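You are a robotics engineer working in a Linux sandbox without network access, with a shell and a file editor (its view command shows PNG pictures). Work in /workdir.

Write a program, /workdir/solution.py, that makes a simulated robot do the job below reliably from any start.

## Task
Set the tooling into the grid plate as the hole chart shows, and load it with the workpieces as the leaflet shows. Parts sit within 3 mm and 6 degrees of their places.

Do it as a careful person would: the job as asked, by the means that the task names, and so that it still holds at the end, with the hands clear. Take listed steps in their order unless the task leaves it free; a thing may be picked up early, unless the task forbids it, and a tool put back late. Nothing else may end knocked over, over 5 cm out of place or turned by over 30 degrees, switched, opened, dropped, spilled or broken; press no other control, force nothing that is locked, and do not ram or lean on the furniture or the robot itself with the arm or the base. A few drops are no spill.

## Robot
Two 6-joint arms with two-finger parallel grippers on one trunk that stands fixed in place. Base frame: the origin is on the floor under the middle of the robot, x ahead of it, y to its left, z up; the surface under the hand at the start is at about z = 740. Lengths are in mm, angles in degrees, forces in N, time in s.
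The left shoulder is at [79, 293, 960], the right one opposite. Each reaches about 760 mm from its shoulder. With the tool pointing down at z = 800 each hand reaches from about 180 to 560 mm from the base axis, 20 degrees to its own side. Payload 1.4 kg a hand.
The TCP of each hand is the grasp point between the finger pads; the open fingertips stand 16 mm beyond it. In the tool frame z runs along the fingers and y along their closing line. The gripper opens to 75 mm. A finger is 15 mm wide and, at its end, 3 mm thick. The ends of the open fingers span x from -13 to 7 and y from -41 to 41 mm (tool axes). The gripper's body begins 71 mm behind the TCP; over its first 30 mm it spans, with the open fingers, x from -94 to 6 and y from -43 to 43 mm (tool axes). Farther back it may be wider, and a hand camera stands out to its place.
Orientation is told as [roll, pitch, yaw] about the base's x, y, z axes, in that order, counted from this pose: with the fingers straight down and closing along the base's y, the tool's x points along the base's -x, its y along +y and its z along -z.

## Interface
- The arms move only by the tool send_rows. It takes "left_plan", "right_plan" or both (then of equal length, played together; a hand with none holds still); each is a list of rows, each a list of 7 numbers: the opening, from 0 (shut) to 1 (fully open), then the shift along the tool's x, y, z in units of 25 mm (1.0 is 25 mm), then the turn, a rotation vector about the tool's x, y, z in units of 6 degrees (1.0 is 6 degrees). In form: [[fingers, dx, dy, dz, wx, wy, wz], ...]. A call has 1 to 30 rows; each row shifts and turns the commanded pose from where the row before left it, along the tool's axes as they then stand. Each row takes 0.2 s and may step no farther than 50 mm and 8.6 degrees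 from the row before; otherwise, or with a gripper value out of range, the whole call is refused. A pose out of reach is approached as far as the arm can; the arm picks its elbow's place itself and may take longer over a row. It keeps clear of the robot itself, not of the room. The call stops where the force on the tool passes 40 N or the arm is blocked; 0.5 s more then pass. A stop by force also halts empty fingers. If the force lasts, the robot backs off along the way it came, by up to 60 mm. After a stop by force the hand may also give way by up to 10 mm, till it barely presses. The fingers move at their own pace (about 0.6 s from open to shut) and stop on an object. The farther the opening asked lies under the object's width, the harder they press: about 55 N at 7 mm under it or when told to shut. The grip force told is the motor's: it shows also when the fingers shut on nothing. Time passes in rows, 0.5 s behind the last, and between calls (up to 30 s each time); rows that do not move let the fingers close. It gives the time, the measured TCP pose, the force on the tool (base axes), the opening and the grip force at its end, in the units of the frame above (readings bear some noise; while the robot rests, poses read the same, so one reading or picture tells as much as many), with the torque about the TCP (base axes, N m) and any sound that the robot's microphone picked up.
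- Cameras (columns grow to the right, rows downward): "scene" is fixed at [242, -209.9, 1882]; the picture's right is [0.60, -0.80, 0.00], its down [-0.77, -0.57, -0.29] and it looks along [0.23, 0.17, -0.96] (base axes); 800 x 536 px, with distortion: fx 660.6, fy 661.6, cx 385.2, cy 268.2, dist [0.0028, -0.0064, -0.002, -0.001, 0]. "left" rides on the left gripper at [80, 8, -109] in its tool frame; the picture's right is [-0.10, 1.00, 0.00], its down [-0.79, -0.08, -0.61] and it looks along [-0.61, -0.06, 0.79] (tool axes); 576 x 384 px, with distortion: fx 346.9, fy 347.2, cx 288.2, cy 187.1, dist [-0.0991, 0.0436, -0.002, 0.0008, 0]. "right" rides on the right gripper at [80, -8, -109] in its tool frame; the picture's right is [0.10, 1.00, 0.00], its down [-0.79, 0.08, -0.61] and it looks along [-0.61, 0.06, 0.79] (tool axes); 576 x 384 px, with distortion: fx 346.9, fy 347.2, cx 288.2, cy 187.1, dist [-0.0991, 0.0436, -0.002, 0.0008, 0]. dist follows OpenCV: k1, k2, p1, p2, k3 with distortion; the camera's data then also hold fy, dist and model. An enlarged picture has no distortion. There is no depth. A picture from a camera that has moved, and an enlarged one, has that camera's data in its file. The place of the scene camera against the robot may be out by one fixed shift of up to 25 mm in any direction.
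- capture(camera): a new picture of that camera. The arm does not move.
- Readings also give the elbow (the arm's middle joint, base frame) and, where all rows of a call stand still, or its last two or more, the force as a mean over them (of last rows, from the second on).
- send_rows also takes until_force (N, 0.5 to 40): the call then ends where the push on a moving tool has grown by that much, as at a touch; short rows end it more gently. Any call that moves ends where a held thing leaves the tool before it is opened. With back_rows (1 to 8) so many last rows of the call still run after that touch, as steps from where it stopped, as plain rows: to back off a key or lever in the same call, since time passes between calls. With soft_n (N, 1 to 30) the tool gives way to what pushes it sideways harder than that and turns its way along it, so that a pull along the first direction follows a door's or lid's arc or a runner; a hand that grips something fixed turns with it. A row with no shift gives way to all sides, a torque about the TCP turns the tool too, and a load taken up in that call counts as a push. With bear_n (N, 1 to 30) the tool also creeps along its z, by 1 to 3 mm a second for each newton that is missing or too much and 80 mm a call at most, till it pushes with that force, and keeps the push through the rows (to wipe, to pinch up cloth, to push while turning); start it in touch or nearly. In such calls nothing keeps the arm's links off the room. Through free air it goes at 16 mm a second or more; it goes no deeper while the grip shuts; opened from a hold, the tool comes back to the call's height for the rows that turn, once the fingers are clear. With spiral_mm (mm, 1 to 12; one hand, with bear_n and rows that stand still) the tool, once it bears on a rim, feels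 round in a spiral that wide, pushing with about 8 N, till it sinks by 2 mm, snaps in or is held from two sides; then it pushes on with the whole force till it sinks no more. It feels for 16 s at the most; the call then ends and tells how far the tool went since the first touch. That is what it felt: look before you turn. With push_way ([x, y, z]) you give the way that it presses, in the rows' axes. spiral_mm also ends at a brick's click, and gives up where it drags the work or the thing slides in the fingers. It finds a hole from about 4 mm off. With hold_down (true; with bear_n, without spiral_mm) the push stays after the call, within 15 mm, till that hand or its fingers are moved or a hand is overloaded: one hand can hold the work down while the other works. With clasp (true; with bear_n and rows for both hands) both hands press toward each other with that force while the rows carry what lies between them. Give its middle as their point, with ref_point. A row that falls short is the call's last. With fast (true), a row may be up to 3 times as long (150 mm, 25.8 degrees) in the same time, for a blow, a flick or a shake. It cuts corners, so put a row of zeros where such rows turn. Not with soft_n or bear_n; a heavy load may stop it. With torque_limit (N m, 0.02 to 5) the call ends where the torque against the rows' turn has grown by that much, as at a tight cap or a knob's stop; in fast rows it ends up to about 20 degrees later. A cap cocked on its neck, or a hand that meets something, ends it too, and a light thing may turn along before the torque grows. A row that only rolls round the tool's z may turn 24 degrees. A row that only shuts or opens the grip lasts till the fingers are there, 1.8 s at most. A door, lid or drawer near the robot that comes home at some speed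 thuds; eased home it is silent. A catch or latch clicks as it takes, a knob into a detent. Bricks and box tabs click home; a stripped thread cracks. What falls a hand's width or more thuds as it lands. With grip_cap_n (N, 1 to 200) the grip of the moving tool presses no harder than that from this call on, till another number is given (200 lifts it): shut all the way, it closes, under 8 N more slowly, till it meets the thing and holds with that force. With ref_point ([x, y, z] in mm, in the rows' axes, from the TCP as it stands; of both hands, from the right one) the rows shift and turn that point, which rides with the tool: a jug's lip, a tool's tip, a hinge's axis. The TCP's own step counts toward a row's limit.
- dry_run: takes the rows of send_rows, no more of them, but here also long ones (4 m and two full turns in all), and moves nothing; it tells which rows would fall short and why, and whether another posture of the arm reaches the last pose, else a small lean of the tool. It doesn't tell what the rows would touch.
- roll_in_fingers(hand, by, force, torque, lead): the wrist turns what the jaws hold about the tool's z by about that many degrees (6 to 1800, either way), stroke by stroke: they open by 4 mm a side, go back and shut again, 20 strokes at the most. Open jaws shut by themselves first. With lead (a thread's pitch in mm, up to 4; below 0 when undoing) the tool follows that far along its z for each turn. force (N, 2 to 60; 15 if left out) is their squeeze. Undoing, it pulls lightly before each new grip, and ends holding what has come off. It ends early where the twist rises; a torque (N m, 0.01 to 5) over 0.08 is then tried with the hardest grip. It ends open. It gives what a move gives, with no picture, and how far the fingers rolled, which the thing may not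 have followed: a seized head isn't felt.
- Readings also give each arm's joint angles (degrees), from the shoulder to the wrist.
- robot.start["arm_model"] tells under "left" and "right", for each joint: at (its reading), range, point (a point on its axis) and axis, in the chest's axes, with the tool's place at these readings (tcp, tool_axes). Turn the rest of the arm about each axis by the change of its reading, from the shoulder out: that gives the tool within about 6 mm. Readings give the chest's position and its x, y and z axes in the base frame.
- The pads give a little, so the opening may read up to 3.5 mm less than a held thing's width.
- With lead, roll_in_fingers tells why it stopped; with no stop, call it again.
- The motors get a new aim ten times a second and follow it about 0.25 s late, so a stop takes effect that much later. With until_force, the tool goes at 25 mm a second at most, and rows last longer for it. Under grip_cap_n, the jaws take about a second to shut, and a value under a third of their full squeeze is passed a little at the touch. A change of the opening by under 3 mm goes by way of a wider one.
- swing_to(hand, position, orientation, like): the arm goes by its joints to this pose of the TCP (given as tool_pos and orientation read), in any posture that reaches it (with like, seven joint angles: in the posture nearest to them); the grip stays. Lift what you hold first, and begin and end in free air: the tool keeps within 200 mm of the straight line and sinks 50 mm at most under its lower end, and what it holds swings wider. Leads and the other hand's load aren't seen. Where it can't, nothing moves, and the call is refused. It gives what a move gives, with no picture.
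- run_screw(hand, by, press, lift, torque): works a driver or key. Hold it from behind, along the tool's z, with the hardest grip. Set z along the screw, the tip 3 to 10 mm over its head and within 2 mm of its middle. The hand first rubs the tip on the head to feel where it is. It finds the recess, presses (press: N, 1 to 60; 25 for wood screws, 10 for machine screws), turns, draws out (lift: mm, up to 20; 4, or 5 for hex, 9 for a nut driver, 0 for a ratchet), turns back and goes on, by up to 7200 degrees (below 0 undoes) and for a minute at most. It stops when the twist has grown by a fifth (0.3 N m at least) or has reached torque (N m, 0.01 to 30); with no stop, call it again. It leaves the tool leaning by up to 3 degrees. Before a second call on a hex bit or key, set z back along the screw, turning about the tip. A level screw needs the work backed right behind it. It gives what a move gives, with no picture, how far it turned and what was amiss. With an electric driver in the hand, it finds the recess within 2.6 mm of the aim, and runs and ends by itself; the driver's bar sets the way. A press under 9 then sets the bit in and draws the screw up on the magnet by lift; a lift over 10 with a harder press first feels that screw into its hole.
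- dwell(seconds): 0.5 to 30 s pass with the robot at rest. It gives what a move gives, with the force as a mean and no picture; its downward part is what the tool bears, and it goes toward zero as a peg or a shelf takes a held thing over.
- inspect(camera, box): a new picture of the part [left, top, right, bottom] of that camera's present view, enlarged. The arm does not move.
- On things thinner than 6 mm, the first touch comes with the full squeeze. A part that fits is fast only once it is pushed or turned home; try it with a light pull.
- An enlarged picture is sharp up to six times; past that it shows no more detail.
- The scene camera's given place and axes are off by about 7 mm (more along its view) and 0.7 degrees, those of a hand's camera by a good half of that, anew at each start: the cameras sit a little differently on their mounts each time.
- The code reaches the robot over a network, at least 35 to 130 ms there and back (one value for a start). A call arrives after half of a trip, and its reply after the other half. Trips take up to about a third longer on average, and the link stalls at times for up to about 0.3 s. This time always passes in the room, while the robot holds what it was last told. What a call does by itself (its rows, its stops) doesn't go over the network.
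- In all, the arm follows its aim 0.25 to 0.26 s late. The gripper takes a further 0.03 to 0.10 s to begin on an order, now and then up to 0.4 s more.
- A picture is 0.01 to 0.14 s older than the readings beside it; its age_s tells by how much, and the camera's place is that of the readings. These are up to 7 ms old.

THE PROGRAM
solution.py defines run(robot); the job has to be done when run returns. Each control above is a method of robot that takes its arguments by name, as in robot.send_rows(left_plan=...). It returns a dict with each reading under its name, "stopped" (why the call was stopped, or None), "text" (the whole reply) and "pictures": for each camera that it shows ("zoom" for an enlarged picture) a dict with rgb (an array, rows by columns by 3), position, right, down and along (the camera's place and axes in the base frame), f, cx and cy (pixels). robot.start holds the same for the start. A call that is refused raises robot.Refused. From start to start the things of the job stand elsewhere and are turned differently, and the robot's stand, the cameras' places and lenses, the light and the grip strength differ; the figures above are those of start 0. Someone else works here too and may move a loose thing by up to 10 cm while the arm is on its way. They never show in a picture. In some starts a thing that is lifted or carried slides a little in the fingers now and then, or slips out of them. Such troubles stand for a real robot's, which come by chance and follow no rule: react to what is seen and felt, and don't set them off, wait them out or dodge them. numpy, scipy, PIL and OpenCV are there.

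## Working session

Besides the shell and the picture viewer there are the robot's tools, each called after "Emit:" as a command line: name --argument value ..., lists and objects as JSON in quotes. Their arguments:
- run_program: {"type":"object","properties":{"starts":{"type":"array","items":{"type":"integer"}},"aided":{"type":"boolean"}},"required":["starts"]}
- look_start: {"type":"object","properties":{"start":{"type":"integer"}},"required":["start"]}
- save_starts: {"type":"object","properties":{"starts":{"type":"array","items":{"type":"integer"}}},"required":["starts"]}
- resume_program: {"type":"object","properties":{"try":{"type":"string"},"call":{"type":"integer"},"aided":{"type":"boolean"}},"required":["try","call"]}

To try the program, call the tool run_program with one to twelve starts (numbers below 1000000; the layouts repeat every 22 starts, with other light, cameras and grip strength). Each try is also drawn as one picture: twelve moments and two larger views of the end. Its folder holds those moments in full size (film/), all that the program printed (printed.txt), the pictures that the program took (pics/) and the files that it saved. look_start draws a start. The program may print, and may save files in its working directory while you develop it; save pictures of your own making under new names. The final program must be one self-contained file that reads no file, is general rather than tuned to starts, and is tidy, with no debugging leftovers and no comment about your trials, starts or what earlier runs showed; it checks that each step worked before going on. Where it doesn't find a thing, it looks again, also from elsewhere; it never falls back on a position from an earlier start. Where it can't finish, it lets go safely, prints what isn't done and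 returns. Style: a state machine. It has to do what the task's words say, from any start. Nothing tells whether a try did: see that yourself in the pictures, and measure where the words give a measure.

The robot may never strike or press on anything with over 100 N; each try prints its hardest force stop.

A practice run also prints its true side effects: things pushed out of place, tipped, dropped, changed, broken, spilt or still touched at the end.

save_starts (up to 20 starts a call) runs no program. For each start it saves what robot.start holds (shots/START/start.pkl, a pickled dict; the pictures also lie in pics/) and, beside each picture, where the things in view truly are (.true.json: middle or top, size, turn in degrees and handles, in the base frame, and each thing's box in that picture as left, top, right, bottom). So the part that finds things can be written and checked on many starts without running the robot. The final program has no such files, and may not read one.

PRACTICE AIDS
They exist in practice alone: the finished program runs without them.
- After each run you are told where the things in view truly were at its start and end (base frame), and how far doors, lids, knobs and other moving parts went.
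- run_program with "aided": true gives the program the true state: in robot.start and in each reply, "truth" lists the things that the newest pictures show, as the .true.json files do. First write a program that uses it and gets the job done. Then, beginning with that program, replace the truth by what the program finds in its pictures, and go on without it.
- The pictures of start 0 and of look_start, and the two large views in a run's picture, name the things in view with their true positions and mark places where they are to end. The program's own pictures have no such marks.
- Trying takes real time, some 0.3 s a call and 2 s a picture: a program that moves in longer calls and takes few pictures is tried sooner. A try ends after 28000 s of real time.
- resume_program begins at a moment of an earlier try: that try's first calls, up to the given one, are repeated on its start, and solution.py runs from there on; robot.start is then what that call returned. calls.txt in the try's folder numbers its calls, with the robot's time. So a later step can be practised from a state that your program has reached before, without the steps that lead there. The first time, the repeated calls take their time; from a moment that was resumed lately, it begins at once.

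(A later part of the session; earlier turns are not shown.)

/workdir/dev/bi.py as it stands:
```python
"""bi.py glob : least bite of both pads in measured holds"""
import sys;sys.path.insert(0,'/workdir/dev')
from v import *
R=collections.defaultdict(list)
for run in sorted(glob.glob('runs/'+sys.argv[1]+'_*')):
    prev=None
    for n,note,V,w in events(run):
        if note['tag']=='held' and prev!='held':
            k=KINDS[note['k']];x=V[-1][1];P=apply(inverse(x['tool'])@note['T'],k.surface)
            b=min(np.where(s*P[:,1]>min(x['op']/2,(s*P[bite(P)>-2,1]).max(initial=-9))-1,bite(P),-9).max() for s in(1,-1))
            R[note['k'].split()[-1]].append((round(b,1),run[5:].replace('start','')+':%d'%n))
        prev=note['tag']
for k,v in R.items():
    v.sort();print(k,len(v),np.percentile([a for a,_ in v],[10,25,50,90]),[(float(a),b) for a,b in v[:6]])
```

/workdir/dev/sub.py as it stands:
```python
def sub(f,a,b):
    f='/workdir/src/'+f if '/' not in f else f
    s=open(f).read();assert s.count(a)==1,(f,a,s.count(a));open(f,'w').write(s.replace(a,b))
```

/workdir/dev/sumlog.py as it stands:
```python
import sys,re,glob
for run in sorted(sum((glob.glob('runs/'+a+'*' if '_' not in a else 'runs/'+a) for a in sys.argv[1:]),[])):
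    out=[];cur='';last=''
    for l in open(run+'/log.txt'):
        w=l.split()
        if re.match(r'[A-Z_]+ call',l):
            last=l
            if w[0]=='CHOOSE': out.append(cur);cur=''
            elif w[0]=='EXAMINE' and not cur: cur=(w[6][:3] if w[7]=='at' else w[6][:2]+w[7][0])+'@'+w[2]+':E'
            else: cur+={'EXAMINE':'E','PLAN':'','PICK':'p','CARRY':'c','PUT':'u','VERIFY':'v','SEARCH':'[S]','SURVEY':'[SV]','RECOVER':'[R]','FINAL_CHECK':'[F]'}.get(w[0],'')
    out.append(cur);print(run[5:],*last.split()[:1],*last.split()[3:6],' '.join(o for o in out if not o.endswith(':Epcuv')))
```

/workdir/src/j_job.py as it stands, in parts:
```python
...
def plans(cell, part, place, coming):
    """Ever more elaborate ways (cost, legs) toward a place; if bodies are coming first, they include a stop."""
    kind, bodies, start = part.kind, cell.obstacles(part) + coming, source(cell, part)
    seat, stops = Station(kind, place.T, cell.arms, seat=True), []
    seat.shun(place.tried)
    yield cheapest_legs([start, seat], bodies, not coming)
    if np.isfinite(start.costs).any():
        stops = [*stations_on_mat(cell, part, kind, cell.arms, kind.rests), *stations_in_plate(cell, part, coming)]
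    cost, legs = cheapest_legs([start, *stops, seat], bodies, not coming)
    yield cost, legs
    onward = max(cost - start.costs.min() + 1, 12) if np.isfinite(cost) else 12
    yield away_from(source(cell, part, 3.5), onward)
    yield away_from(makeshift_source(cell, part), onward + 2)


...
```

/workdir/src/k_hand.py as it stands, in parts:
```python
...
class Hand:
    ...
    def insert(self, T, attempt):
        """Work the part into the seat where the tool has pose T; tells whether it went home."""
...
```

```bash
cd /workdir && python - <<'E'
import sys;sys.path.insert(0,'dev')
from sub import sub
sub('src/j_job.py','max(cost - start.costs.min() + 1, 12) if np.isfinite(cost) else 12','max(cost - start.costs.min() + (1 if legs[1:] else 5), 12) if legs else 12')
E
cat dev/rec.py; cat dev/build.sh; cat src/i_find.py
```

```text
import sys,pickle,time,traceback
np.set_printoptions(precision=2,suppress=True,linewidth=200)
class Rec:
    def __init__(s,robot):
        global REC;REC=s;s.tag='';s.txt=open('log.txt','w')
        s.r=robot;s.start=robot.start;s.Refused=robot.Refused;s.f=open('log.pkl','wb');s.n=0;s.truth=robot.start.get('truth');s.t=0;s.put('start',{},robot.start)
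    def put(s,name,kw,r,dt=0):
        s.truth=r.get('truth',s.truth);s.t=r.get('time_s',s.t);s.last=r
        r=dict(r);r['pictures']={c:{k:v for k,v in p.items() if k!='rgb'} for c,p in r.get('pictures',{}).items()}
        pickle.dump((s.n,name,kw,r,dt),s.f);s.f.flush();s.n+=1
    def note(s,**kw):
        pickle.dump((s.n-1,'note',kw,{},0),s.f);s.f.flush()
    def say(s,*a):
        print(*a,file=s.txt,flush=True)
    def state(s,job,st):
        import resource
        s.tag=st.name;s.say('%s call %d t=%.0f cpu=%.0f mem=%d'%(st.name,s.n-1,s.t,time.process_time(),resource.getrusage(0).ru_maxrss/1024),job.place.name if job.place else '')
        c=job.cell
        if st.name in('CHOOSE','PLAN','SEARCH','SURVEY'):
            s.note(tag='world',state=st.name,m={a.side:dict(a.model.__dict__) for a in c.arms},fx={n:T for n,(_,T) in c.fixtures.items()},parts=[(p.kind.name,p.T,p.failures) for p in c.parts],greys=c.greys,tints=c.tints,mat=c.mat,
              filled=[c.parts.index(p.part) if p.part else None for p in job.places],place=job.places.index(job.place) if job.place else None,part=c.parts.index(job.part) if job.part in c.parts else None,
              arms={a.side:(a.aim,a.grip,a.load,a.q,a.slack) for a in c.arms},scene=c.rig.scene_camera)
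    def __getattr__(s,name):
        def f(**kw):
            t=time.time();r=getattr(s.r,name)(**kw);s.put(name,kw,r,time.time()-t);return r
        return f
#!/bin/bash
# usage: [FINAL=1] build.sh file...   (concatenate; '# dev' imports always dropped, other '# dev' lines only if FINAL)
cd /workdir; pat='^from .*  # dev$'; [ -n "$FINAL" ] && pat='  # dev$'
for f in "$@"; do grep -v "$pat" $f; echo; echo; done | head -n -2 > solution.py; python -m py_compile solution.py
from h_cell import *  # dev
# ---------------------------------------------------------------- finding things

# A tint is (log red/green, log blue/green), counted from the plate's grey.
TINTS = {"red": (1.1, -0.1), "orange": (0.52, -0.92), "brass": (0.12, -0.72), "blue": (-0.5, 0.6),
         "green": (-0.88, -0.54)}
COLOURS = [*TINTS, "black", "steel"]
BLACK, STEEL, BARE, GREY, HIDDEN = range(len(TINTS), len(TINTS) + 5)


def cover(view, size, pieces, scale=0.5, origin=(0, 0), grow=0):
    """A mask of where convex pieces show in a scaled picture that begins at origin."""
    mask = np.zeros(size, np.uint8)
    for points in pieces:
        pixels = (view.project(points[view.depth(points) > 15]) - origin) * scale
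        if len(pixels) > 2:
            cv2.fillConvexPoly(mask, cv2.convexHull(pixels.round().astype(np.int32)), 1)
    return widened(mask, grow)


def widened(mask, pixels):
    disc = cv2.getStructuringElement(cv2.MORPH_ELLIPSE, (2 * abs(pixels) + 1,) * 2)
    return (cv2.dilate if pixels > 0 else cv2.erode)(mask.astype(np.uint8), disc) > 0


def opened(mask, pixels):
    return widened(widened(mask, -pixels), pixels)


def pieces_of(*bodies):
    return [apply(T, points) for shape, T in bodies for points in shape.pieces]


def pick(image, pixels, outside):
    """The image's values at the nearest pixels."""
    x, y = np.moveaxis(pixels.round().astype(int), -1, 0)
    inside = (x >= 0) & (y >= 0) & (x < image.shape[1]) & (y < image.shape[0])
    return np.where(inside, image[y * inside, x * inside], outside)


class Finder:
    """Sorts the pixels of some views by colour and explains them with shapes."""

    def __init__(self, cell, views):
        self.cell, self.views, self.labels = cell, views, {}
        self.trace = []  # dev

    def tint_and_light(self, view, colours=None):
        colours = cv2.pyrDown(view.rgb) if colours is None else colours
        colours = (colours.astype(np.float32) + 3) / (self.cell.greys[view.camera] + 3)
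        return np.log(colours[..., ::2] / colours[..., 1:2]), colours.max(-1)

    def tints_at(self, points):
        """The tint of each point in each view; not a number where the view doesn't show it."""
        tints = []
        for view in self.views:
            pixels = view.project(points)
            tint = self.tint_and_light(view, view.sample(pixels, 2))[0]
            hand = cover(view, view.size[::-1] // 2, pieces_of(*view.own_hand), grow=6)
            tints.append(np.where(pick(hand, pixels / 2, True)[..., None], np.nan, tint).astype(np.float16))
        return np.array(tints)

    def find_fixtures(self):
        """Learn the tints and the extent of the mat, and where the trays and cards stand."""
        cell, step = self.cell, 5
        x, y = np.meshgrid(np.arange(-460, 300, step), np.arange(-760, 760, step))
        points = np.stack([x, y, 0 * x], -1)
        tints = self.tints_at(points)
        cell.tints = {name: np.nanmedian(tints[:, area].reshape(-1, 2).astype(float), 0) for name, area in (
            ("mat", (abs(x + 190) < 60) & (abs(y) < 500)), ("tray", (abs(x) < 60) & (abs(abs(y) - 272) < 70)))}
        seen = np.isfinite(tints[..., 0]).sum(0) + 1e-3
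        mat = sum(norm(tint - cell.tints["mat"]) < 0.06 for tint in tints) / seen
        beyond = np.append(y[(mat > 0.7).sum(1) < 8, 0], [-760, 760])
        front = x[0, np.argmax((mat > 0.7).sum(0) > 30)]
        cell.mat = np.column_stack(grid(np.linspace(front + 15, 300, 30), np.linspace(
            beyond[beyond < 0].max() + 20, beyond[beyond > 0].min() - 20, 60), 0))
        white = sum(norm(tint - cell.tints["tray"]) < 0.1 for tint in tints) / seen - mat
        for name, (shape, T) in list(cell.fixtures.items())[1:]:
            foot = shape.edges[shape.edges[:, 2] + shape.middle[2] < 0.5, :3] + shape.middle
            inward = EX if shape is CARD else -unit(foot)
            dx, dy, yaw = grid(*((range(-30, 130, 4), range(-80, 81, 8), range(-16, 17)) if shape is CARD
                                 else (range(-48, 49, 4), range(-48, 49, 4), range(-10, 11, 2))))
            poses = pose(rz(yaw), apply(T, -shape.middle) + np.column_stack([dx, dy, 0 * dx]))
            score = sum(np.sign(depth) * pick(white, (apply(poses, (foot + depth * inward)[::2]) - points[0, 0])[..., :2] / step,
                                              0).sum(1) for depth in (-14, -5, 5, 14))
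            T = poses[np.argmax(score)] @ pose(p=shape.middle)
            fit = Fit(shape, T, spread_of(8, 8, 0.01, 0.01, 0.01, 2), self.views, reaches=(12, 6, 3))
            cell.fixtures[name] = shape, fit.T

    def label(self, view):
        """What each pixel of the halved picture shows."""
        cell, (tint, light) = self.cell, self.tint_and_light(view)

        def shows(pieces, grow=0):
            return cover(view, light.shape, pieces, grow=grow)

        plate, tool_tray, work_tray, *others = pieces_of(*cell.fixtures.values())
        top = shows([piece[piece[:, 2] > 10] for piece in (tool_tray, work_tray)], -2)
        field = shows([slab(165, 215, PLATE_TOP, PLATE_TOP)]) & ~shows(HOLES[:, None] + circle(5.5, 0, count=8), 1)
        holes = shows(HOLES[:, None] + circle(3, 0, count=8))
        on_plate, mat = shows([plate], 2), ~shows([plate, tool_tray, work_tray], 2)
        shine = np.minimum(light / np.where(mat, 0.72, 1.05), 1.1).astype(np.float32)
        light = light / cv2.morphologyEx(shine, cv2.MORPH_CLOSE, np.ones((int(45 * view.f / view.eye[2]) | 1,) * 2))
        off_mat = norm(tint - cell.tints["mat"]) > np.maximum(0.6 * norm(tint), 0.09)
        off_tray = cv2.blur(tint - cell.tints["tray"], (3, 3)) @ unit(-cell.tints["tray"]) > 0.04
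        glint = light - cv2.medianBlur((light * 100).astype(np.uint8), 31) / 100
        off_plate = field & opened((glint > 0.11) | (glint < -0.15), 1) | widened(opened(holes & (glint > -0.12), 1), 2)
        black = (light < 0.24) | (light < 0.54) & np.where(top, off_tray, off_mat)
        black = np.where(on_plate, opened(black, int(2.4 * view.f / view.eye[2] + 1)), opened(black, 1))
        steel = mat & off_mat | top & off_tray | off_plate
        labels = np.select([black, steel, mat | top | field], [BLACK, STEEL, BARE], GREY)
        gaps = norm(tint[..., None, :] - np.array([*TINTS.values(), 1.6 * cell.tints["mat"], (0.05, -0.1)], np.float32))
        labels = np.where((gaps.argmin(-1) < len(TINTS)) & (light > 0.2), gaps.argmin(-1), labels)
        foreign = shows(others + pieces_of(*view.own_hand), 2) | mat & ~shows([cell.mat])
        foreign |= shows([apply(T, shape.edges[:, :3]) for shape, T in cell.robot_bodies()], 4)
        self.labels[view] = np.where(foreign & (labels >= BLACK) | shows(others[2:]), HIDDEN, labels).astype(np.uint8)

    def explain(self, body):
        for view, labels in self.labels.items():
            labels[cover(view, labels.shape, pieces_of(body), grow=2)] = HIDDEN

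    def warm_points(self, points, colours):
        """For each colour, the points where most of the views show it."""
        seen = np.array([pick(labels, view.project(points) / 2, np.uint8(HIDDEN))
                         for view, labels in self.labels.items()])
        voters = {colour: (seen < (GREY if colour == STEEL else HIDDEN)).sum(0) for colour in colours}
        return [points[2 * (seen == colour).sum(0) > np.maximum(voters[colour], 2)] for colour in colours]

    def best_views(self, point, most=6):
        """The views that show the point best, from different sides."""
        views, around = list(self.labels), point + np.vstack([circle(8, 0, count=8), circle(30, 0, count=8)])
        sights = np.array([view.eye - point for view in views])
        worth = np.array([(pick(self.labels[view], view.project(around) / 2, HIDDEN) != HIDDEN).mean() ** 2 * view.f
                          for view in views]) / norm(sights)
        chosen = []
        while len(chosen) < most and worth.max() > 0.05:
            chosen.append(views[worth.argmax()])
            worth *= np.minimum(angle_between(sights, sights[worth.argmax()]) / 30, 1)
        return chosen

    def guesses(self, kind, votes, point):
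        """For each way that a kind may lean, the pose near point that gets most votes, with these."""
        reach = kind.shape.radius + 4
        patches = [Patch(view, image, point, reach, 20) for view, image in votes.items()]
        steps = np.linspace(-0.8, 0.8, 27) * reach
        places = np.column_stack(grid(point[0] + steps, point[1] + steps, np.arange(1, 52, 2.5)))
        places = places[places[:, 2] > self.cell.ground(places)]
        spots = [patch.spots(places) for patch in patches]
        ground = self.cell.ground(places)
        for lean in kind.leans:
            bottom = places[:, 2] + (kind.shape.corners @ lean[2]).min()
            afloat = np.where(bottom > -3, 0.5 * bottom + 4 * np.minimum(abs(bottom), abs(bottom - ground)), np.inf)
            span = 1 if kind.round and abs(lean[2, 2]) > 0.999 else 360
            options = []
            for R in rz(np.arange(0, span, 12 if kind.shape.radius > 35 else 30)) @ lean:
                score = np.mean([patch.scores(kind.shape, R)[spot] for patch, spot in zip(patches, spots)], 0) - afloat
                options.append((score.max(), kind, pose(R, places[score.argmax()])))
            yield max(options, key=lambda option: option[0])

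    def match(self, kinds, colour, point, views):
        """The kind and the fit that best explain a colour around a point, and their votes."""
        cell, worth = self.cell, np.full(HIDDEN + 1, -0.2, np.float32)
        worth[[STEEL, BARE, GREY, HIDDEN, colour]] = (0, -0.18, -0.03, 0, 1) if colour == STEEL else (0.2, -1, -0.7, 0, 1)
        votes = {view: worth[self.labels[view]] for view in views}
        for view, image in votes.items():
            before = point + unit((view.eye - point) * [1, 1, 0]) * 25
            if cell.ground(before) > cell.ground(point):
                screen = min(pieces_of(*cell.fixtures.values())[:3], key=lambda piece: norm(piece.mean(0) - before))
                image[cover(view, image.shape, [screen]) & (image < 0)] = 0
        guesses = [guess for kind in kinds for guess in self.guesses(kind, votes, point)]
        patches = [Patch(view, image, point, 60, 50) for view, image in votes.items()]
        top, results = max(score for score, _, _ in guesses), []
        guesses = [(kind, T) for score, kind, T in guesses if score > top - 0.3 * abs(top) - 60]
        for attempt in range(16):
            for kind, T in guesses:
                guess = (shifted(T, cell.random.normal(0, 3.5 * min(attempt, 1), 3)) if attempt < 6
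                         else cell.scattered(kind, T[:3, 3]))
                fit = cell.fit(kind.shape, guess, views, (9, 5, 2.5, 1.2)[1 - attempt % 2:])
                results.append((kind, fit, np.mean([patch.score(kind.shape, fit.T) for patch in patches])))
            if max(fit.support for _, fit, _ in results) > SURE + 0.05:
                break
        top = max(score for _, _, score in results)
        self.last = results  # dev
        return max(results, key=lambda result: result[1].support + 0.4 * result[2] / (abs(top) + 150))

    def find(self, kinds, points):
        """Parts of the given kinds above the given points of the table, the surest first."""
        for view in self.views:
            self.label(view)
        for part in self.cell.parts:
            self.explain(part.body)
        found, colours = [], sorted({COLOURS.index(kind.shape.colour) for kind in kinds})
        space = np.vstack([points + z * EZ for z in range(7, 50, 9)])
        space = space[(space[:, 2] > self.cell.ground(space) - 1.5) & ~self.cell.behind_card(space)]
        for colour, warm in zip(colours, self.warm_points(space, colours)):
            alike = [kind for kind in kinds if kind.shape.colour == COLOURS[colour]]
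            for _ in range(4 + 2 * len(alike)):
                warm = self.warm_points(warm, [colour])[0]
                near = max(cKDTree(warm).query_ball_point(warm, 16), key=len, default=[])
                if not alike or len(near) < (5 if colour == STEEL else 30):
                    break
                point = warm[near].mean(0)
                warm = warm[norm(warm - point) > 9]
                views = self.best_views(point)
                if len(views) < 2:
                    continue
                kind, fit, score = self.match(list(dict.fromkeys(alike)), colour, point, views)
                self.trace.append((point, len(near), score, kind, fit, self.last))  # dev
                likely = fit.support > 0.3 and score > (20 if colour == STEEL else 150)
                if likely and not self.cell.behind_card(fit.T[:3, 3]):
                    found.append(Part(kind, fit.T, fit.support))
                    self.explain((kind.shape, fit.T))
                    if fit.support > SURE:
                        alike.remove(kind)
        return sorted(found, key=lambda part: -part.support)


class Patch:
    """A view's votes in a square around a point, scaled so that reach mm are half pixels."""

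    def __init__(self, view, votes, point, reach, half):
        self.view, self.point, self.half, self.area = view, point, half, (reach / half) ** 2
        self.scale, self.middle = view.depth(point) / view.f * half / reach, view.project(point)
        warp = np.column_stack([2 * self.scale * np.eye(2), 2 * half - self.middle * self.scale])
        self.votes = cv2.warpAffine(votes, warp, (4 * half + 1,) * 2) * self.area

    def mask(self, shape, T, half):
        return cover(self.view, (2 * half + 1,) * 2, pieces_of((shape, T)), self.scale,
                     self.middle - half / self.scale)

    def score(self, shape, T):
        return self.votes[self.mask(shape, T, 2 * self.half)].sum()

    def scores(self, shape, R):
        """The score of a turned shape for each of its shifts across the patch."""
        mask = self.mask(shape, pose(R, self.point), self.half)
        return cv2.matchTemplate(self.votes.astype(np.float32), mask.astype(np.float32), cv2.TM_CCORR).ravel()

    def spots(self, places):
        """Which of these scores belong to the given places."""
        shifts = ((self.view.project(places) - self.middle) * self.scale).round().astype(int)
        return (np.clip(shifts, -self.half, self.half) + self.half) @ [1, 2 * self.half + 1]
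```

```bash
cd /workdir && cat > /tmp/hack.py <<'E'
_hemmed=hemmed_in
def hemmed_in(cell,part,coming):
    if part.kind.name=='nameplate' and 'flat' not in REC.__dict__:
        REC.flat=True
        if [x for x in REC.start['truth'] if 'nameplate' in x['name']][0]['centre'][0]<565: return True
    return _hemmed(cell,part,coming)
E
cp /tmp/hack.py dev/hack_flat.py; dev/build.sh src/*.py dev/rec.py dev/hack_flat.py && cp -r src bak/src029; df -h /workdir | tail -1
```

```text
/dev/vda        252G  9.5G   72G  12% /
```

Emit:
run_program --starts '[215,237,229,251,228,222,210,218,225]' --aided true

```text
start 215: the program ran to its end; ended at 1394 s after 845 calls; force stops 0; side effects: none; picture: runs/029_start215/film.png
truly, at the start (base frame, mm): vee block middle [487.0, 61.0, 755.0], turned 95.0 degrees; vee block middle [700.0, 389.0, 758.0], turned 93.0 degrees; stepped shaft middle [748.0, -263.0, 752.0], turned -81.0 degrees; support stud middle [531.0, 392.0, 756.0], turned 163.0 degrees; support stud middle [620.0, 57.0, 756.0], turned -34.0 degrees; support stud middle [341.0, 320.0, 756.0], turned -132.0 degrees; support stud middle [357.0, 359.0, 756.0], turned -168.0 degrees; blank nameplate middle [599.0, -399.0, 761.0], turned -83.0 degrees; ring mandrel middle [668.0, 341.0, 757.0], turned 3.0 degrees; brass bearing ring middle [461.0, -244.0, 747.0], turned 143.0 degrees; ring mandrel middle [711.0, 176.0, 757.0], turned 179.0 degrees; black bearing ring middle [491.0, -399.0, 756.0], turned 62.0 degrees; knob nest middle [418.0, 269.0, 752.0], turned -117.0 degrees; green knob middle [422.0, -128.0, 750.0], turned -124.0 degrees; blue knob middle [447.0, -319.0, 750.0], turned -80.0 degrees; orange knob middle [554.0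, -411.0, 762.0], turned 98.0 degrees
truly, at the end (base frame, mm): vee block middle [630.0, -55.0, 770.0], turned 90.0 degrees; vee block middle [630.0, 20.0, 770.0], turned 90.0 degrees; stepped shaft middle [630.0, -16.0, 785.0], turned -90.0 degrees; support stud middle [555.0, 20.0, 768.0], turned 130.0 degrees; support stud middle [530.0, -55.0, 768.0], turned -11.0 degrees; support stud middle [530.0, 20.0, 768.0], turned -173.0 degrees; support stud middle [555.0, -55.0, 768.0], turned 162.0 degrees; blank nameplate middle [543.0, -18.0, 779.0], turned 90.0 degrees; ring mandrel middle [630.0, -180.0, 769.0], turned -59.0 degrees; brass bearing ring middle [605.0, -106.0, 781.0], turned 153.0 degrees; ring mandrel middle [605.0, -105.0, 769.0], turned 153.0 degrees; black bearing ring middle [630.0, -181.0, 781.0], turned 123.0 degrees; knob nest middle [530.0, -143.0, 764.0], turned -90.0 degrees; green knob middle [531.0, -108.0, 779.0], turned -113.0 degrees; blue knob middle [531.0, -143.0, 779.0], turned -112.0 degrees; orange knob middle [531.0, -179.0, 779.0], turned 123.0 degrees
All parts are in place.

start 237: the program ran to its end; ended at 1396 s after 856 calls; force stops 0; side effects: none; picture: runs/029_start237/film.png
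truly, at the start (base frame, mm): vee block middle [487.0, 61.0, 755.0], turned 95.0 degrees; vee block middle [700.0, 389.0, 758.0], turned 93.0 degrees; stepped shaft middle [748.0, -263.0, 752.0], turned -81.0 degrees; support stud middle [531.0, 392.0, 756.0], turned 163.0 degrees; support stud middle [620.0, 57.0, 756.0], turned -34.0 degrees; support stud middle [341.0, 320.0, 756.0], turned -132.0 degrees; support stud middle [357.0, 359.0, 756.0], turned -168.0 degrees; blank nameplate middle [599.0, -399.0, 761.0], turned -83.0 degrees; ring mandrel middle [668.0, 341.0, 757.0], turned 3.0 degrees; brass bearing ring middle [461.0, -244.0, 747.0], turned 143.0 degrees; ring mandrel middle [711.0, 176.0, 757.0], turned 179.0 degrees; black bearing ring middle [491.0, -399.0, 756.0], turned 62.0 degrees; knob nest middle [418.0, 269.0, 752.0], turned -117.0 degrees; green knob middle [422.0, -128.0, 750.0], turned -124.0 degrees; blue knob middle [447.0, -319.0, 750.0], turned -80.0 degrees; orange knob middle [554.0, -411.0, 762.0], turned 98.0 degrees
truly, at the end (base frame, mm): vee block middle [630.0, -55.0, 770.0], turned 90.0 degrees; vee block middle [630.0, 20.0, 770.0], turned 90.0 degrees; stepped shaft middle [630.0, -18.0, 785.0], turned -90.0 degrees; support stud middle [555.0, -55.0, 768.0], turned 146.0 degrees; support stud middle [530.0, -55.0, 768.0], turned -11.0 degrees; support stud middle [530.0, 20.0, 768.0], turned -170.0 degrees; support stud middle [555.0, 20.0, 768.0], turned 165.0 degrees; blank nameplate middle [542.0, -18.0, 779.0], turned 90.0 degrees; ring mandrel middle [630.0, -180.0, 769.0], turned -66.0 degrees; brass bearing ring middle [605.0, -105.0, 781.0], turned 149.0 degrees; ring mandrel middle [605.0, -105.0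, 769.0], turned 155.0 degrees; black bearing ring middle [630.0, -180.0, 781.0], turned 122.0 degrees; knob nest middle [530.0, -143.0, 764.0], turned -90.0 degrees; green knob middle [529.0, -108.0, 779.0], turned -109.0 degrees; blue knob middle [529.0, -142.0, 779.0], turned -32.0 degrees; orange knob middle [530.0, -178.0, 779.0], turned 152.0 degrees
All parts are in place.

start 229: the program ran to its end; ended at 1295 s after 806 calls; force stops 1, the hardest at 40 N; side effects: none; picture: runs/029_start229/film.png
truly, at the start (base frame, mm): vee block middle [373.0, 217.0, 758.0], turned -65.0 degrees; vee block middle [725.0, 40.0, 758.0], turned 29.0 degrees; stepped shaft middle [626.0, -520.0, 752.0], turned -172.0 degrees; support stud middle [498.0, 375.0, 756.0], turned -45.0 degrees; support stud middle [568.0, 345.0, 746.0], turned 179.0 degrees; support stud middle [454.0, 157.0, 756.0], turned -15.0 degrees; support stud middle [350.0, -51.0, 756.0], turned -31.0 degrees; blank nameplate middle [573.0, -422.0, 761.0], turned -85.0 degrees; ring mandrel middle [675.0, 384.0, 757.0], turned -48.0 degrees; brass bearing ring middle [536.0, -303.0, 759.0], turned -25.0 degrees; ring mandrel middle [468.0, -161.0, 757.0], turned -87.0 degrees; black bearing ring middle [487.0, -526.0, 747.0], turned -76.0 degrees; knob nest middle [505.0, 66.0, 752.0], turned 0.0 degrees; green knob middle [427.0, -238.0, 750.0], turned 80.0 degrees; blue knob middle [704.0, -338.0, 750.0], turned -109.0 degrees; orange knob middle [715.0, -472.0, 750.0], turned -10.0 degrees
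truly, at the end (base frame, mm): vee block middle [630.0, -55.0, 770.0], turned -90.0 degrees; vee block middle [630.0, 20.0, 770.0], turned 90.0 degrees; stepped shaft middle [630.0, -19.0, 785.0], turned -90.0 degrees; support stud middle [530.0, 20.0, 768.0], turned -85.0 degrees; support stud middle [530.0, -55.0, 768.0], turned 71.0 degrees; support stud middle [555.0, -55.0, 768.0], turned -36.0 degrees; support stud middle [555.0, 20.0, 768.0], turned -34.0 degrees; blank nameplate middle [543.0, -18.0, 779.0], turned 90.0 degrees; ring mandrel middle [605.0, -105.0, 769.0], turned -28.0 degrees; brass bearing ring middle [604.0, -106.0, 781.0], turned -3.0 degrees; ring mandrel middle [630.0, -180.0, 769.0], turned -67.0 degrees; black bearing ring middle [630.0, -181.0, 781.0], turned 13.0 degrees; knob nest middle [530.0, -143.0, 764.0], turned 90.0 degrees; green knob middle [529.0, -107.0, 779.0], turned -28.0 degrees; blue knob middle [529.0, -142.0, 779.0], turned -80.0 degrees; orange knob middle [530.0, -178.0, 779.0], turned 36.0 degrees
All parts are in place.

start 251: the program ran to its end; ended at 1258 s after 745 calls; force stops 0; side effects: none; picture: runs/029_start251/film.png
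truly, at the start (base frame, mm): vee block middle [373.0, 217.0, 758.0], turned -65.0 degrees; vee block middle [725.0, 40.0, 758.0], turned 29.0 degrees; stepped shaft middle [626.0, -520.0, 752.0], turned -172.0 degrees; support stud middle [498.0, 375.0, 756.0], turned -45.0 degrees; support stud middle [568.0, 345.0, 746.0], turned 179.0 degrees; support stud middle [454.0, 157.0, 756.0], turned -15.0 degrees; blank nameplate middle [573.0, -422.0, 761.0], turned -85.0 degrees; ring mandrel middle [675.0, 384.0, 757.0], turned -48.0 degrees; brass bearing ring middle [536.0, -303.0, 759.0], turned -25.0 degrees; ring mandrel middle [468.0, -161.0, 757.0], turned -87.0 degrees; black bearing ring middle [487.0, -526.0, 747.0], turned -76.0 degrees; knob nest middle [505.0, 66.0, 752.0], turned 0.0 degrees; green knob middle [427.0, -238.0, 750.0], turned 80.0 degrees; blue knob middle [704.0, -338.0, 750.0], turned -109.0 degrees; orange knob middle [715.0, -472.0, 750.0], turned -10.0 degrees; workpiece holder middle [570.0, -383.0, 750.0], turned -85.0 degrees
truly, at the end (base frame, mm): vee block middle [630.0, -55.0, 770.0], turned -90.0 degrees; vee block middle [630.0, 20.0, 770.0], turned 90.0 degrees; stepped shaft middle [630.0, -19.0, 785.0], turned -90.0 degrees; support stud middle [530.0, 20.0, 768.0], turned -83.0 degrees; support stud middle [530.0, -55.0, 768.0], turned 99.0 degrees; support stud middle [555.0, -55.0, 768.0], turned -34.0 degrees; support stud middle [555.0, 20.0, 768.0], turned -34.0 degrees; blank nameplate middle [543.0, -17.0, 779.0], turned 90.0 degrees; ring mandrel middle [605.0, -105.0, 769.0], turned -79.0 degrees; brass bearing ring middle [604.0, -106.0, 781.0], turned -5.0 degrees; ring mandrel middle [630.0, -180.0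, 769.0], turned -81.0 degrees; black bearing ring middle [629.0, -180.0, 781.0], turned -4.0 degrees; knob nest middle [530.0, -143.0, 764.0], turned 90.0 degrees; green knob middle [529.0, -107.0, 779.0], turned -164.0 degrees; blue knob middle [530.0, -143.0, 779.0], turned -96.0 degrees; orange knob middle [530.0, -178.0, 779.0], turned 19.0 degrees
All parts are in place.

start 228: the program ran to its end; ended at 1403 s after 867 calls; force stops 0; side effects: none; picture: runs/029_start228/film.png
truly, at the start (base frame, mm): vee block middle [578.0, 358.0, 758.0], turned 141.0 degrees; vee block middle [456.0, 145.0, 750.0], turned -53.0 degrees; stepped shaft middle [706.0, -190.0, 752.0], turned -85.0 degrees; support stud middle [721.0, 321.0, 756.0], turned -120.0 degrees; support stud middle [704.0, 1.0, 756.0], turned 107.0 degrees; support stud middle [715.0, -81.0, 756.0], turned 153.0 degrees; support stud middle [320.0, 147.0, 756.0], turned 145.0 degrees; blank nameplate middle [586.0, -434.0, 761.0], turned -89.0 degrees; ring mandrel middle [563.0, 272.0, 755.0], turned 132.0 degrees; brass bearing ring middle [425.0, -309.0, 747.0], turned 91.0 degrees; ring mandrel middle [407.0, -182.0, 757.0], turned 160.0 degrees; black bearing ring middle [508.0, -358.0, 759.0], turned -34.0 degrees; knob nest middle [555.0, 96.0, 759.0], turned -90.0 degrees; green knob middle [454.0, -241.0, 750.0], turned -106.0 degrees; blue knob middle [520.0, -555.0, 750.0], turned -96.0 degrees; orange knob middle [499.0, -439.0, 762.0], turned -75.0 degrees
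truly, at the end (base frame, mm): vee block middle [630.0, -30.0, 770.0], turned 90.0 degrees; vee block middle [630.0, -105.0, 770.0], turned -90.0 degrees; stepped shaft middle [630.0, -68.0, 785.0], turned -90.0 degrees; support stud middle [530.0, -30.0, 768.0], turned -169.0 degrees; support stud middle [530.0, -105.0, 768.0], turned 100.0 degrees; support stud middle [555.0, -105.0, 768.0], turned 100.0 degrees; support stud middle [555.0, -30.0, 768.0], turned 100.0 degrees; blank nameplate middle [542.0, -68.0, 779.0], turned 91.0 degrees; ring mandrel middle [605.0, -155.0, 769.0], turned 33.0 degrees; brass bearing ring middle [604.0, -156.0, 781.0], turned 123.0 degrees; ring mandrel middle [630.0, -230.0, 769.0], turned 143.0 degrees; black bearing ring middle [629.0, -230.0, 781.0], turned -28.0 degrees; knob nest middle [530.0, -193.0, 764.0], turned -90.0 degrees; green knob middle [530.0, -158.0, 779.0], turned 16.0 degrees; blue knob middle [530.0, -193.0, 779.0], turned -23.0 degrees; orange knob middle [529.0, -228.0, 779.0], turned -21.0 degrees
All parts are in place.

start 222: the program ran to its end; ended at 1562 s after 951 calls; force stops 0; side effects: none; picture: runs/029_start222/film.png
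truly, at the start (base frame, mm): vee block middle [474.0, 247.0, 758.0], turned 171.0 degrees; vee block middle [590.0, 241.0, 758.0], turned -124.0 degrees; stepped shaft middle [615.0, -439.0, 764.0], turned -83.0 degrees; support stud middle [372.0, -268.0, 756.0], turned -135.0 degrees; support stud middle [320.0, 0.0, 756.0], turned 173.0 degrees; support stud middle [527.0, 245.0, 756.0], turned 164.0 degrees; support stud middle [379.0, 105.0, 756.0], turned 56.0 degrees; blank nameplate middle [555.0, -541.0, 761.0], turned -83.0 degrees; ring mandrel middle [317.0, -137.0, 757.0], turned -71.0 degrees; brass bearing ring middle [449.0, -589.0, 754.0], turned -81.0 degrees; ring mandrel middle [643.0, -190.0, 757.0], turned -168.0 degrees; black bearing ring middle [387.0, -186.0, 747.0], turned -14.0 degrees; knob nest middle [487.0, -19.0, 759.0], turned -92.0 degrees; green knob middle [389.0, -465.0, 750.0], turned -113.0 degrees; blue knob middle [387.0, -525.0, 750.0], turned -47.0 degrees; orange knob middle [642.0, -308.0, 750.0], turned -78.0 degrees
truly, at the end (base frame, mm): vee block middle [580.0, -205.0, 770.0], turned 90.0 degrees; vee block middle [580.0, -130.0, 770.0], turned -90.0 degrees; stepped shaft middle [580.0, -167.0, 785.0], turned 90.0 degrees; support stud middle [505.0, -130.0, 768.0], turned 124.0 degrees; support stud middle [505.0, -205.0, 768.0], turned 56.0 degrees; support stud middle [480.0, -205.0, 768.0], turned -170.0 degrees; support stud middle [480.0, -130.0, 768.0], turned 16.0 degrees; blank nameplate middle [492.0, -168.0, 779.0], turned -90.0 degrees; ring mandrel middle [555.0, -255.0, 769.0], turned -166.0 degrees; brass bearing ring middle [554.0, -256.0, 781.0], turned -73.0 degrees; ring mandrel middle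 [580.0, -330.0, 769.0], turned 174.0 degrees; black bearing ring middle [579.0, -330.0, 781.0], turned -62.0 degrees; knob nest middle [480.0, -293.0, 764.0], turned 90.0 degrees; green knob middle [480.0, -258.0, 779.0], turned -124.0 degrees; blue knob middle [479.0, -293.0, 779.0], turned -59.0 degrees; orange knob middle [480.0, -328.0, 779.0], turned -69.0 degrees
All parts are in place.

start 210: the program ran to its end; ended at 1277 s after 748 calls; force stops 0; side effects: none; picture: runs/029_start210/film.png
truly, at the start (base frame, mm): vee block middle [660.0, 343.0, 758.0], turned 153.0 degrees; vee block middle [602.0, 540.0, 758.0], turned 36.0 degrees; stepped shaft middle [481.0, -364.0, 752.0], turned -12.0 degrees; support stud middle [305.0, 345.0, 756.0], turned -58.0 degrees; support stud middle [652.0, 163.0, 756.0], turned 169.0 degrees; support stud middle [507.0, 495.0, 756.0], turned -42.0 degrees; support stud middle [444.0, 202.0, 756.0], turned 87.0 degrees; blank nameplate middle [555.0, -223.0, 761.0], turned -83.0 degrees; ring mandrel middle [528.0, 554.0, 757.0], turned -45.0 degrees; brass bearing ring middle [654.0, -222.0, 759.0], turned 156.0 degrees; ring mandrel middle [375.0, 202.0, 757.0], turned 167.0 degrees; black bearing ring middle [459.0, -70.0, 758.0], turned -2.0 degrees; knob nest middle [353.0, 72.0, 752.0], turned 58.0 degrees; green knob middle [372.0, -79.0, 750.0], turned 131.0 degrees; blue knob middle [632.0, -168.0, 762.0], turned -139.0 degrees; orange knob middle [401.0, -193.0, 750.0], turned -10.0 degrees
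truly, at the end (base frame, mm): vee block middle [580.0, 95.0, 770.0], turned -90.0 degrees; vee block middle [580.0, 170.0, 770.0], turned 90.0 degrees; stepped shaft middle [580.0, 131.0, 785.0], turned 90.0 degrees; support stud middle [505.0, 170.0, 768.0], turned 176.0 degrees; support stud middle [480.0, 95.0, 768.0], turned 155.0 degrees; support stud middle [505.0, 95.0, 768.0], turned -97.0 degrees; support stud middle [480.0, 170.0, 768.0], turned -4.0 degrees; blank nameplate middle [492.0, 133.0, 779.0], turned -90.0 degrees; ring mandrel middle [555.0, 45.0, 769.0], turned -109.0 degrees; brass bearing ring middle [555.0, 45.0, 781.0], turned -174.0 degrees; ring mandrel middle [580.0, -30.0, 769.0], turned 138.0 degrees; black bearing ring middle [579.0, -30.0, 781.0], turned -61.0 degrees; knob nest middle [480.0, 7.0, 764.0], turned 90.0 degrees; green knob middle [481.0, 42.0, 779.0], turned 143.0 degrees; blue knob middle [480.0, 7.0, 779.0], turned -102.0 degrees; orange knob middle [480.0, -28.0, 779.0], turned -109.0 degrees
All parts are in place.

start 218: the program ran to its end; ended at 1446 s after 855 calls; force stops 0; side effects: none; picture: runs/029_start218/film.png
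truly, at the start (base frame, mm): vee block middle [333.0, 222.0, 758.0], turned -122.0 degrees; vee block middle [563.0, 639.0, 758.0], turned -102.0 degrees; stepped shaft middle [661.0, 52.0, 752.0], turned 92.0 degrees; support stud middle [650.0, 295.0, 756.0], turned -105.0 degrees; support stud middle [396.0, 411.0, 746.0], turned 88.0 degrees; support stud middle [353.0, 332.0, 756.0], turned -152.0 degrees; support stud middle [281.0, 420.0, 756.0], turned -32.0 degrees; blank nameplate middle [510.0, -161.0, 761.0], turned -87.0 degrees; ring mandrel middle [358.0, 552.0, 757.0], turned -180.0 degrees; brass bearing ring middle [561.0, -253.0, 747.0], turned -165.0 degrees; ring mandrel middle [482.0, 593.0, 757.0], turned 53.0 degrees; black bearing ring middle [405.0, 86.0, 747.0], turned 5.0 degrees; knob nest middle [482.0, 394.0, 759.0], turned -90.0 degrees; green knob middle [554.0, -67.0, 762.0], turned -28.0 degrees; blue knob middle [490.0, 9.0, 750.0], turned -32.0 degrees; orange knob middle [496.0, -272.0, 750.0], turned 163.0 degrees
truly, at the end (base frame, mm): vee block middle [580.0, 270.0, 770.0], turned -90.0 degrees; vee block middle [580.0, 195.0, 770.0], turned -90.0 degrees; stepped shaft middle [580.0, 232.0, 785.0], turned -90.0 degrees; support stud middle [480.0, 270.0, 768.0], turned -125.0 degrees; support stud middle [480.0, 195.0, 768.0], turned 59.0 degrees; support stud middle [505.0, 270.0, 768.0], turned -101.0 degrees; support stud middle [505.0, 195.0, 768.0], turned -173.0 degrees; blank nameplate middle [492.0, 232.0, 779.0], turned -90.0 degrees; ring mandrel middle [555.0, 145.0, 769.0], turned 31.0 degrees; brass bearing ring middle [556.0, 145.0, 781.0], turned 167.0 degrees; ring mandrel middle [580.0, 70.0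, 769.0], turned -11.0 degrees; black bearing ring middle [579.0, 71.0, 781.0], turned 2.0 degrees; knob nest middle [480.0, 107.0, 764.0], turned 90.0 degrees; green knob middle [480.0, 142.0, 779.0], turned -3.0 degrees; blue knob middle [481.0, 107.0, 779.0], turned 56.0 degrees; orange knob middle [481.0, 72.0, 779.0], turned -167.0 degrees
All parts are in place.

start 225: the program ran to its end; ended at 1187 s after 753 calls; force stops 0; side effects: none; picture: runs/029_start225/film.png
truly, at the start (base frame, mm): vee block middle [331.0, 230.0, 758.0], turned 70.0 degrees; vee block middle [345.0, 467.0, 758.0], turned 95.0 degrees; stepped shaft middle [546.0, -406.0, 752.0], turned 161.0 degrees; support stud middle [680.0, 251.0, 756.0], turned 58.0 degrees; support stud middle [646.0, 506.0, 756.0], turned 42.0 degrees; support stud middle [667.0, 375.0, 756.0], turned 72.0 degrees; support stud middle [364.0, 378.0, 756.0], turned 74.0 degrees; blank nameplate middle [530.0, -242.0, 761.0], turned -90.0 degrees; ring mandrel middle [628.0, 212.0, 757.0], turned -62.0 degrees; brass bearing ring middle [654.0, -208.0, 747.0], turned -176.0 degrees; ring mandrel middle [318.0, 283.0, 757.0], turned -85.0 degrees; black bearing ring middle [379.0, -63.0, 747.0], turned -86.0 degrees; knob nest middle [482.0, 294.0, 759.0], turned -90.0 degrees; green knob middle [376.0, 11.0, 750.0], turned -76.0 degrees; blue knob middle [432.0, -114.0, 762.0], turned 53.0 degrees; orange knob middle [382.0, -297.0, 750.0], turned 52.0 degrees
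truly, at the end (base frame, mm): vee block middle [580.0, 95.0, 770.0], turned 90.0 degrees; vee block middle [580.0, 170.0, 770.0], turned 90.0 degrees; stepped shaft middle [580.0, 131.0, 785.0], turned -90.0 degrees; support stud middle [480.0, 170.0, 768.0], turned 50.0 degrees; support stud middle [505.0, 95.0, 768.0], turned -6.0 degrees; support stud middle [480.0, 95.0, 768.0], turned 42.0 degrees; support stud middle [505.0, 170.0, 768.0], turned -57.0 degrees; blank nameplate middle [492.0, 133.0, 779.0], turned 90.0 degrees; ring mandrel middle [555.0, 45.0, 769.0], turned -85.0 degrees; brass bearing ring middle [555.0, 44.0, 781.0], turned -129.0 degrees; ring mandrel middle [580.0, -30.0, 769.0], turned -116.0 degrees; black bearing ring middle [580.0, -31.0, 781.0], turned -135.0 degrees; knob nest middle [480.0, 7.0, 764.0], turned -90.0 degrees; green knob middle [479.0, 42.0, 779.0], turned -62.0 degrees; blue knob middle [479.0, 7.0, 779.0], turned 72.0 degrees; orange knob middle [479.0, -28.0, 779.0], turned -25.0 degrees
All parts are in place.
```

```bash
cd /workdir; python dev/sumlog.py 029; for r in 222 210 218 225; do echo == $r; awk '/^[A-Z_]+ call/{p=/nameplate/} p' runs/029_start$r/log.txt | grep -E "plan|opening|hold|INSERT|STOP|measure" | sed -E 's/array//g;s/\., */ /g;s/\.\]/]/g;s/ +/ /g;s/\[ /[/g' | cut -c1-170 | head -24; done; python dev/bi.py 029
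```

```text
029_start210 FINISH t=1270 cpu=134 mem=342 [SV] nam@159:EpcuE veb@192:EpcuEpcuv veb@244:EpcuEpcuv knn@481:Epcucuv sha@512:EpcuvE grk@626:EpcuvE [F]
029_start215 FINISH t=1388 cpu=179 mem=643 [SV] sha@164:EpcuE veb@200:Ep[R][S] man@418:EpcuEpcuv knn@504:Epcuuuv nam@598:EpcuuvEpcuv [F]
029_start218 FINISH t=1439 cpu=174 mem=385 [SV] sha@158:Ep[R][S] sha@209:EpcuE nam@241:EpcuE man@487:EpE[S] sha@580:Ep[R][S] [F]
029_start222 FINISH t=1556 cpu=325 mem=707 [SV] nam@154:EpcuE veb@218:Epc[R][S] veb@270:EpcuEpcuEpcuv stu@448:E[S] stu@474:EpcuEpcuv man@524:EpE[S] man@607:EpcuEpcuv nam@717:EpcuvEpcuv [F]
029_start225 FINISH t=1180 cpu=123 mem=339 [SV] nam@158:EpcuE man@371:Epcuu[R]cuv [F]
029_start228 FINISH t=1397 cpu=255 mem=587 [SV] stu@155:EpcuE sha@198:EpE[S] veb@285:EpcuEpcuv knn@522:EpcuvE sha@559:EpcuEpcuv nam@614:EpcuvEpcuv [F]
029_start229 FINISH t=1288 cpu=238 mem=678 [SV] veb@155:EpcuEpcuv man@404:Epcuu[R]cu[R]cuEpcuv [F]
029_start237 FINISH t=1389 cpu=185 mem=646 [SV] sha@158:Epc[R][S] sha@211:EpcuE man@423:EpcuEpcuv nam@570:EpcuuuuvE brr@685:EpE[S] brr@721:Epcucuv [F]
029_start251 FINISH t=1251 cpu=257 mem=680 [SV] stu@155:EpcuE veb@184:EpcuEpcuv [F]
== 222
 measure nameplate 0.81/0.81 [26.15 -312.32 20.8 ] [-0.75 -0.1 0.44] tilt 180 2
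 plan 28.5 [('right', ([-220 -375 2]), ([-16 63 -27 -56 -42 -58]), ([-52 32 52 -129 6 4])), ('right', ([-38 62 40]), ([-50 43 9 -61 2 4]), ([17 51 -17 -35 13 72]))] [inf 
 opening 38.9 of 40
 hold 0.78 (first 0.78) [-0.7 0.73 1.11 -0.37 -0.04 0.33] opening 38.9
 hold 0.82 (first 0.81) [0.12 -0.03 -0.11 -0.02 0.02 -0.01] opening 38.9
 measure nameplate 0.82/0.82 [-222.25 -374.05 1.22] [-2.25 0.95 -0.28] tilt 179 2
 measure nameplate 0.77/0.76 [-223.49 -373.83 -0.78] [-1.24 0.22 -2.52] tilt 179 2
 plan 11.5 [('right', ([-38 62 40]), ([-50 52 -8 -41 2 5]), ([11 49 -12 -34 2 -101]))] [11.51 11.51]
 opening 38.9 of 40
 hold 0.81 (first 0.80) [-0.13 0.56 0.76 0.42 -0.35 0.22] opening 38.9
 hold 0.78 (first 0.78) [0.14 -0.03 -0.19 0.25 0. -0.03] opening 38.9
 hold 0.80 (first 0.80) [-0.07 -0.03 0. 0.01 0.51 0.08] opening 38.9
 hold 0.77 (first 0.77) [-0.02 0.03 0.03 -0.08 1.78 0.02] opening 38.9
 INSERT nameplate 0 rise 1.5 [9. 48. -10. -36. 4. -102] True
 measure nameplate 0.79/0.80 [-36.25 62.9 43.07] [1.25 0.4 3.57] tilt 5 2
 plan 0.4 [('right', ([-38 62 40]), ([17 52 -18 -34 12 70]), ([19 53 -19 -33 7 70]))] [0.42]
 opening 38.9 of 40
 hold 0.78 (first 0.77) [-0.02 0.51 0.38 0.02 -0.13 0.06] opening 38.9
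 hold 0.78 (first 0.77) [-0.05 0.02 0.06 -0.16 -0.07 -0.03] opening 38.9
 INSERT nameplate 0 rise -0.4 [19. 53. -19. -33. 7. 70] True
== 210
 measure nameplate 0.78/0.78 [25.85 -294.11 19.72] [0.06 -0.81 -0.88] tilt 1 2
 plan 28.6 [('right', ([-265 -135 2]), ([5 63 -35 -29 -6 -89]), ([53 31 30 -68 5 36])), ('left', ([-38 62 40]), ([-59 42 9 -65 -10 -30]), ([-20 51 -17 -38 -18 -70]))] [in
 opening 38.8 of 40
 hold 0.74 (first 0.74) [0.02 0.85 0.71 -0.8 0.08 0.01] opening 38.8
 hold 0.78 (first 0.78) [-0.16 -0.02 0.02 -0.59 0.01 0.14] opening 38.8
 measure nameplate 0.83/0.83 [-262.53 -136.83 0.91] [2.47 -1.83 -0.59] tilt 180 2
 measure nameplate 0.80/0.80 [-264.66 -136.19 -0.05] [-2.13 0.64 -1.84] tilt 1 2
 plan 11.4 [('left', ([-38 62 40]), ([-63 56 -16 -38 -0 -28]), ([-15 51 -16 -33 -0 105]))] [11.45 11.45]
 opening 38.8 of 40
 hold 0.77 (first 0.77) [-0.61 0.75 0.61 0.41 -0.35 0.04] opening 38.8
 hold 0.76 (first 0.75) [0.11 -0.03 0.08 -0.14 -0.21 -0.09] opening 38.8
 INSERT nameplate 0 rise -1.3 [-15. 51. -16. -33. -1. 104] True
== 218
 measure nameplate 0.80/0.80 [-19.73 -330.88 19.72] [-0.56 0.77 -0.25] tilt 1 2
 plan 28.0 [('right', ([-290 -235 2]), ([13 58 -25 -33 24 74]), ([46 22 47 -83 16 37])), ('left', ([-38 62 40]), ([-66 47 -2 -52 -4 -27]), ([-13 46 -8 -40 -7 -80]))] [inf
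 opening 38.6 of 40
 hold 0.76 (first 0.76) [0.19 1.03 0.03 0.3 0.03 0.36] opening 38.6
 hold 0.78 (first 0.78) [-0.02 0.02 0.12 -0.01 -0.09 -0.03] opening 38.6
 measure nameplate 0.81/0.81 [-289.86 -239.06 -0.53] [0.14 -4.06 -2.03] tilt 1 2
 measure nameplate 0.81/0.82 [-289.42 -237.27 0.52] [0.44 1.8 -1.57] tilt 179 2
 plan 11.5 [('left', ([-38 62 40]), ([-67 52 -10 -43 -1 -26]), ([-15 48 -10 -38 -1 -78]))] [11.47 11.47]
 opening 38.6 of 40
 hold 0.79 (first 0.78) [-1.09 0.64 0.61 0.69 -0.85 0.09] opening 38.6
 hold 0.76 (first 0.76) [0.16 -0.07 -0.31 -0.05 0.05 0.02] opening 38.6
 INSERT nameplate 0 rise -0.6 [-15. 47. -9. -39. -0. -78] True
== 225
 measure nameplate 0.78/0.77 [0.3 -312.79 20.51] [-0.85 -1.14 -0.02] tilt 0 2
 plan 27.7 [('right', ([-280 -70 2]), ([8 55 -21 -36 13 79]), ([59 34 24 -69 8 27])), ('left', ([-38 62 40]), ([-56 32 29 -74 -10 -32]), ([-20 51 -16 -38 -17 -68]))] [inf
 opening 38.9 of 40
 hold 0.76 (first 0.76) [0.4 1.31 0.65 -0.09 -0.26 -0.13] opening 38.9
 hold 0.77 (first 0.77) [-0.12 0.07 0.14 0.09 0.09 -0.05] opening 38.9
 measure nameplate 0.80/0.79 [-278.93 -69.84 0.77] [1.07 0.16 -0.73] tilt 180 2
 measure nameplate 0.79/0.79 [-280.49 -71.57 0.36] [-1.55 -1.73 -1.16] tilt 180 2
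 plan 11.6 [('left', ([-38 62 40]), ([-61 43 9 -50 0 -29]), ([-16 50 -15 -34 0 107]))] [11.57 11.57]
 opening 38.9 of 40
 hold 0.79 (first 0.78) [-2.08 0.62 0.6 0.82 -0.91 0.34] opening 38.9
 hold 0.77 (first 0.76) [0.34 0.01 -0.7 -1.41 0.43 -0.08] opening 38.9
 INSERT nameplate 0 rise -0.7 [-16. 50. -14. -34. -0. 106] True
nameplate 16 [1.35 1.48 3.15 7.3 ] [(1.3, '029_210:557'), (1.3, '029_222:168'), (1.4, '029_218:255'), (1.4, '029_222:730'), (1.5, '029_218:669'), (1.6, '029_225:571')]
block 26 [ 7.35  8.43  9.55 11.5 ] [(6.2, '029_222:240'), (6.2, '029_251:209'), (6.5, '029_229:183'), (8.2, '029_222:331'), (8.3, '029_218:283'), (8.4, '029_210:282')]
stud 39 [ 6.6   8.5   8.9  10.04] [(3.7, '029_229:354'), (4.1, '029_228:444'), (5.5, '029_251:171'), (6.6, '029_218:438'), (6.6, '029_228:182'), (7.1, '029_251:395')]
mandrel 22 [5.1  5.75 6.85 7.88] [(3.5, '029_222:584'), (3.9, '029_237:495'), (5.1, '029_215:489'), (5.1, '029_229:420'), (5.6, '029_225:465'), (5.6, '029_229:391')]
nest 9 [2.58 6.   7.2  9.3 ] [(1.3, '029_251:486'), (2.9, '029_229:530'), (6.0, '029_225:500'), (6.5, '029_222:674'), (7.2, '029_228:535'), (8.0, '029_210:495')]
shaft 14 [3.07 4.85 6.65 8.31] [(0.7, '029_237:175'), (2.5, '029_228:581'), (4.4, '029_215:187'), (4.6, '029_237:225'), (5.6, '029_222:703'), (6.4, '029_218:643')]
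ring 18 [5.47 6.3  7.9  8.8 ] [(5.2, '029_251:622'), (5.4, '029_228:699'), (5.5, '029_218:726'), (5.5, '029_229:671'), (6.1, '029_215:689'), (6.9, '029_210:613')]
knob 27 [7.38 7.75 8.3  8.78] [(4.8, '029_222:922'), (6.1, '029_229:769'), (7.2, '029_251:716'), (7.5, '029_225:654'), (7.5, '029_225:681'), (7.6, '029_215:751')]
```

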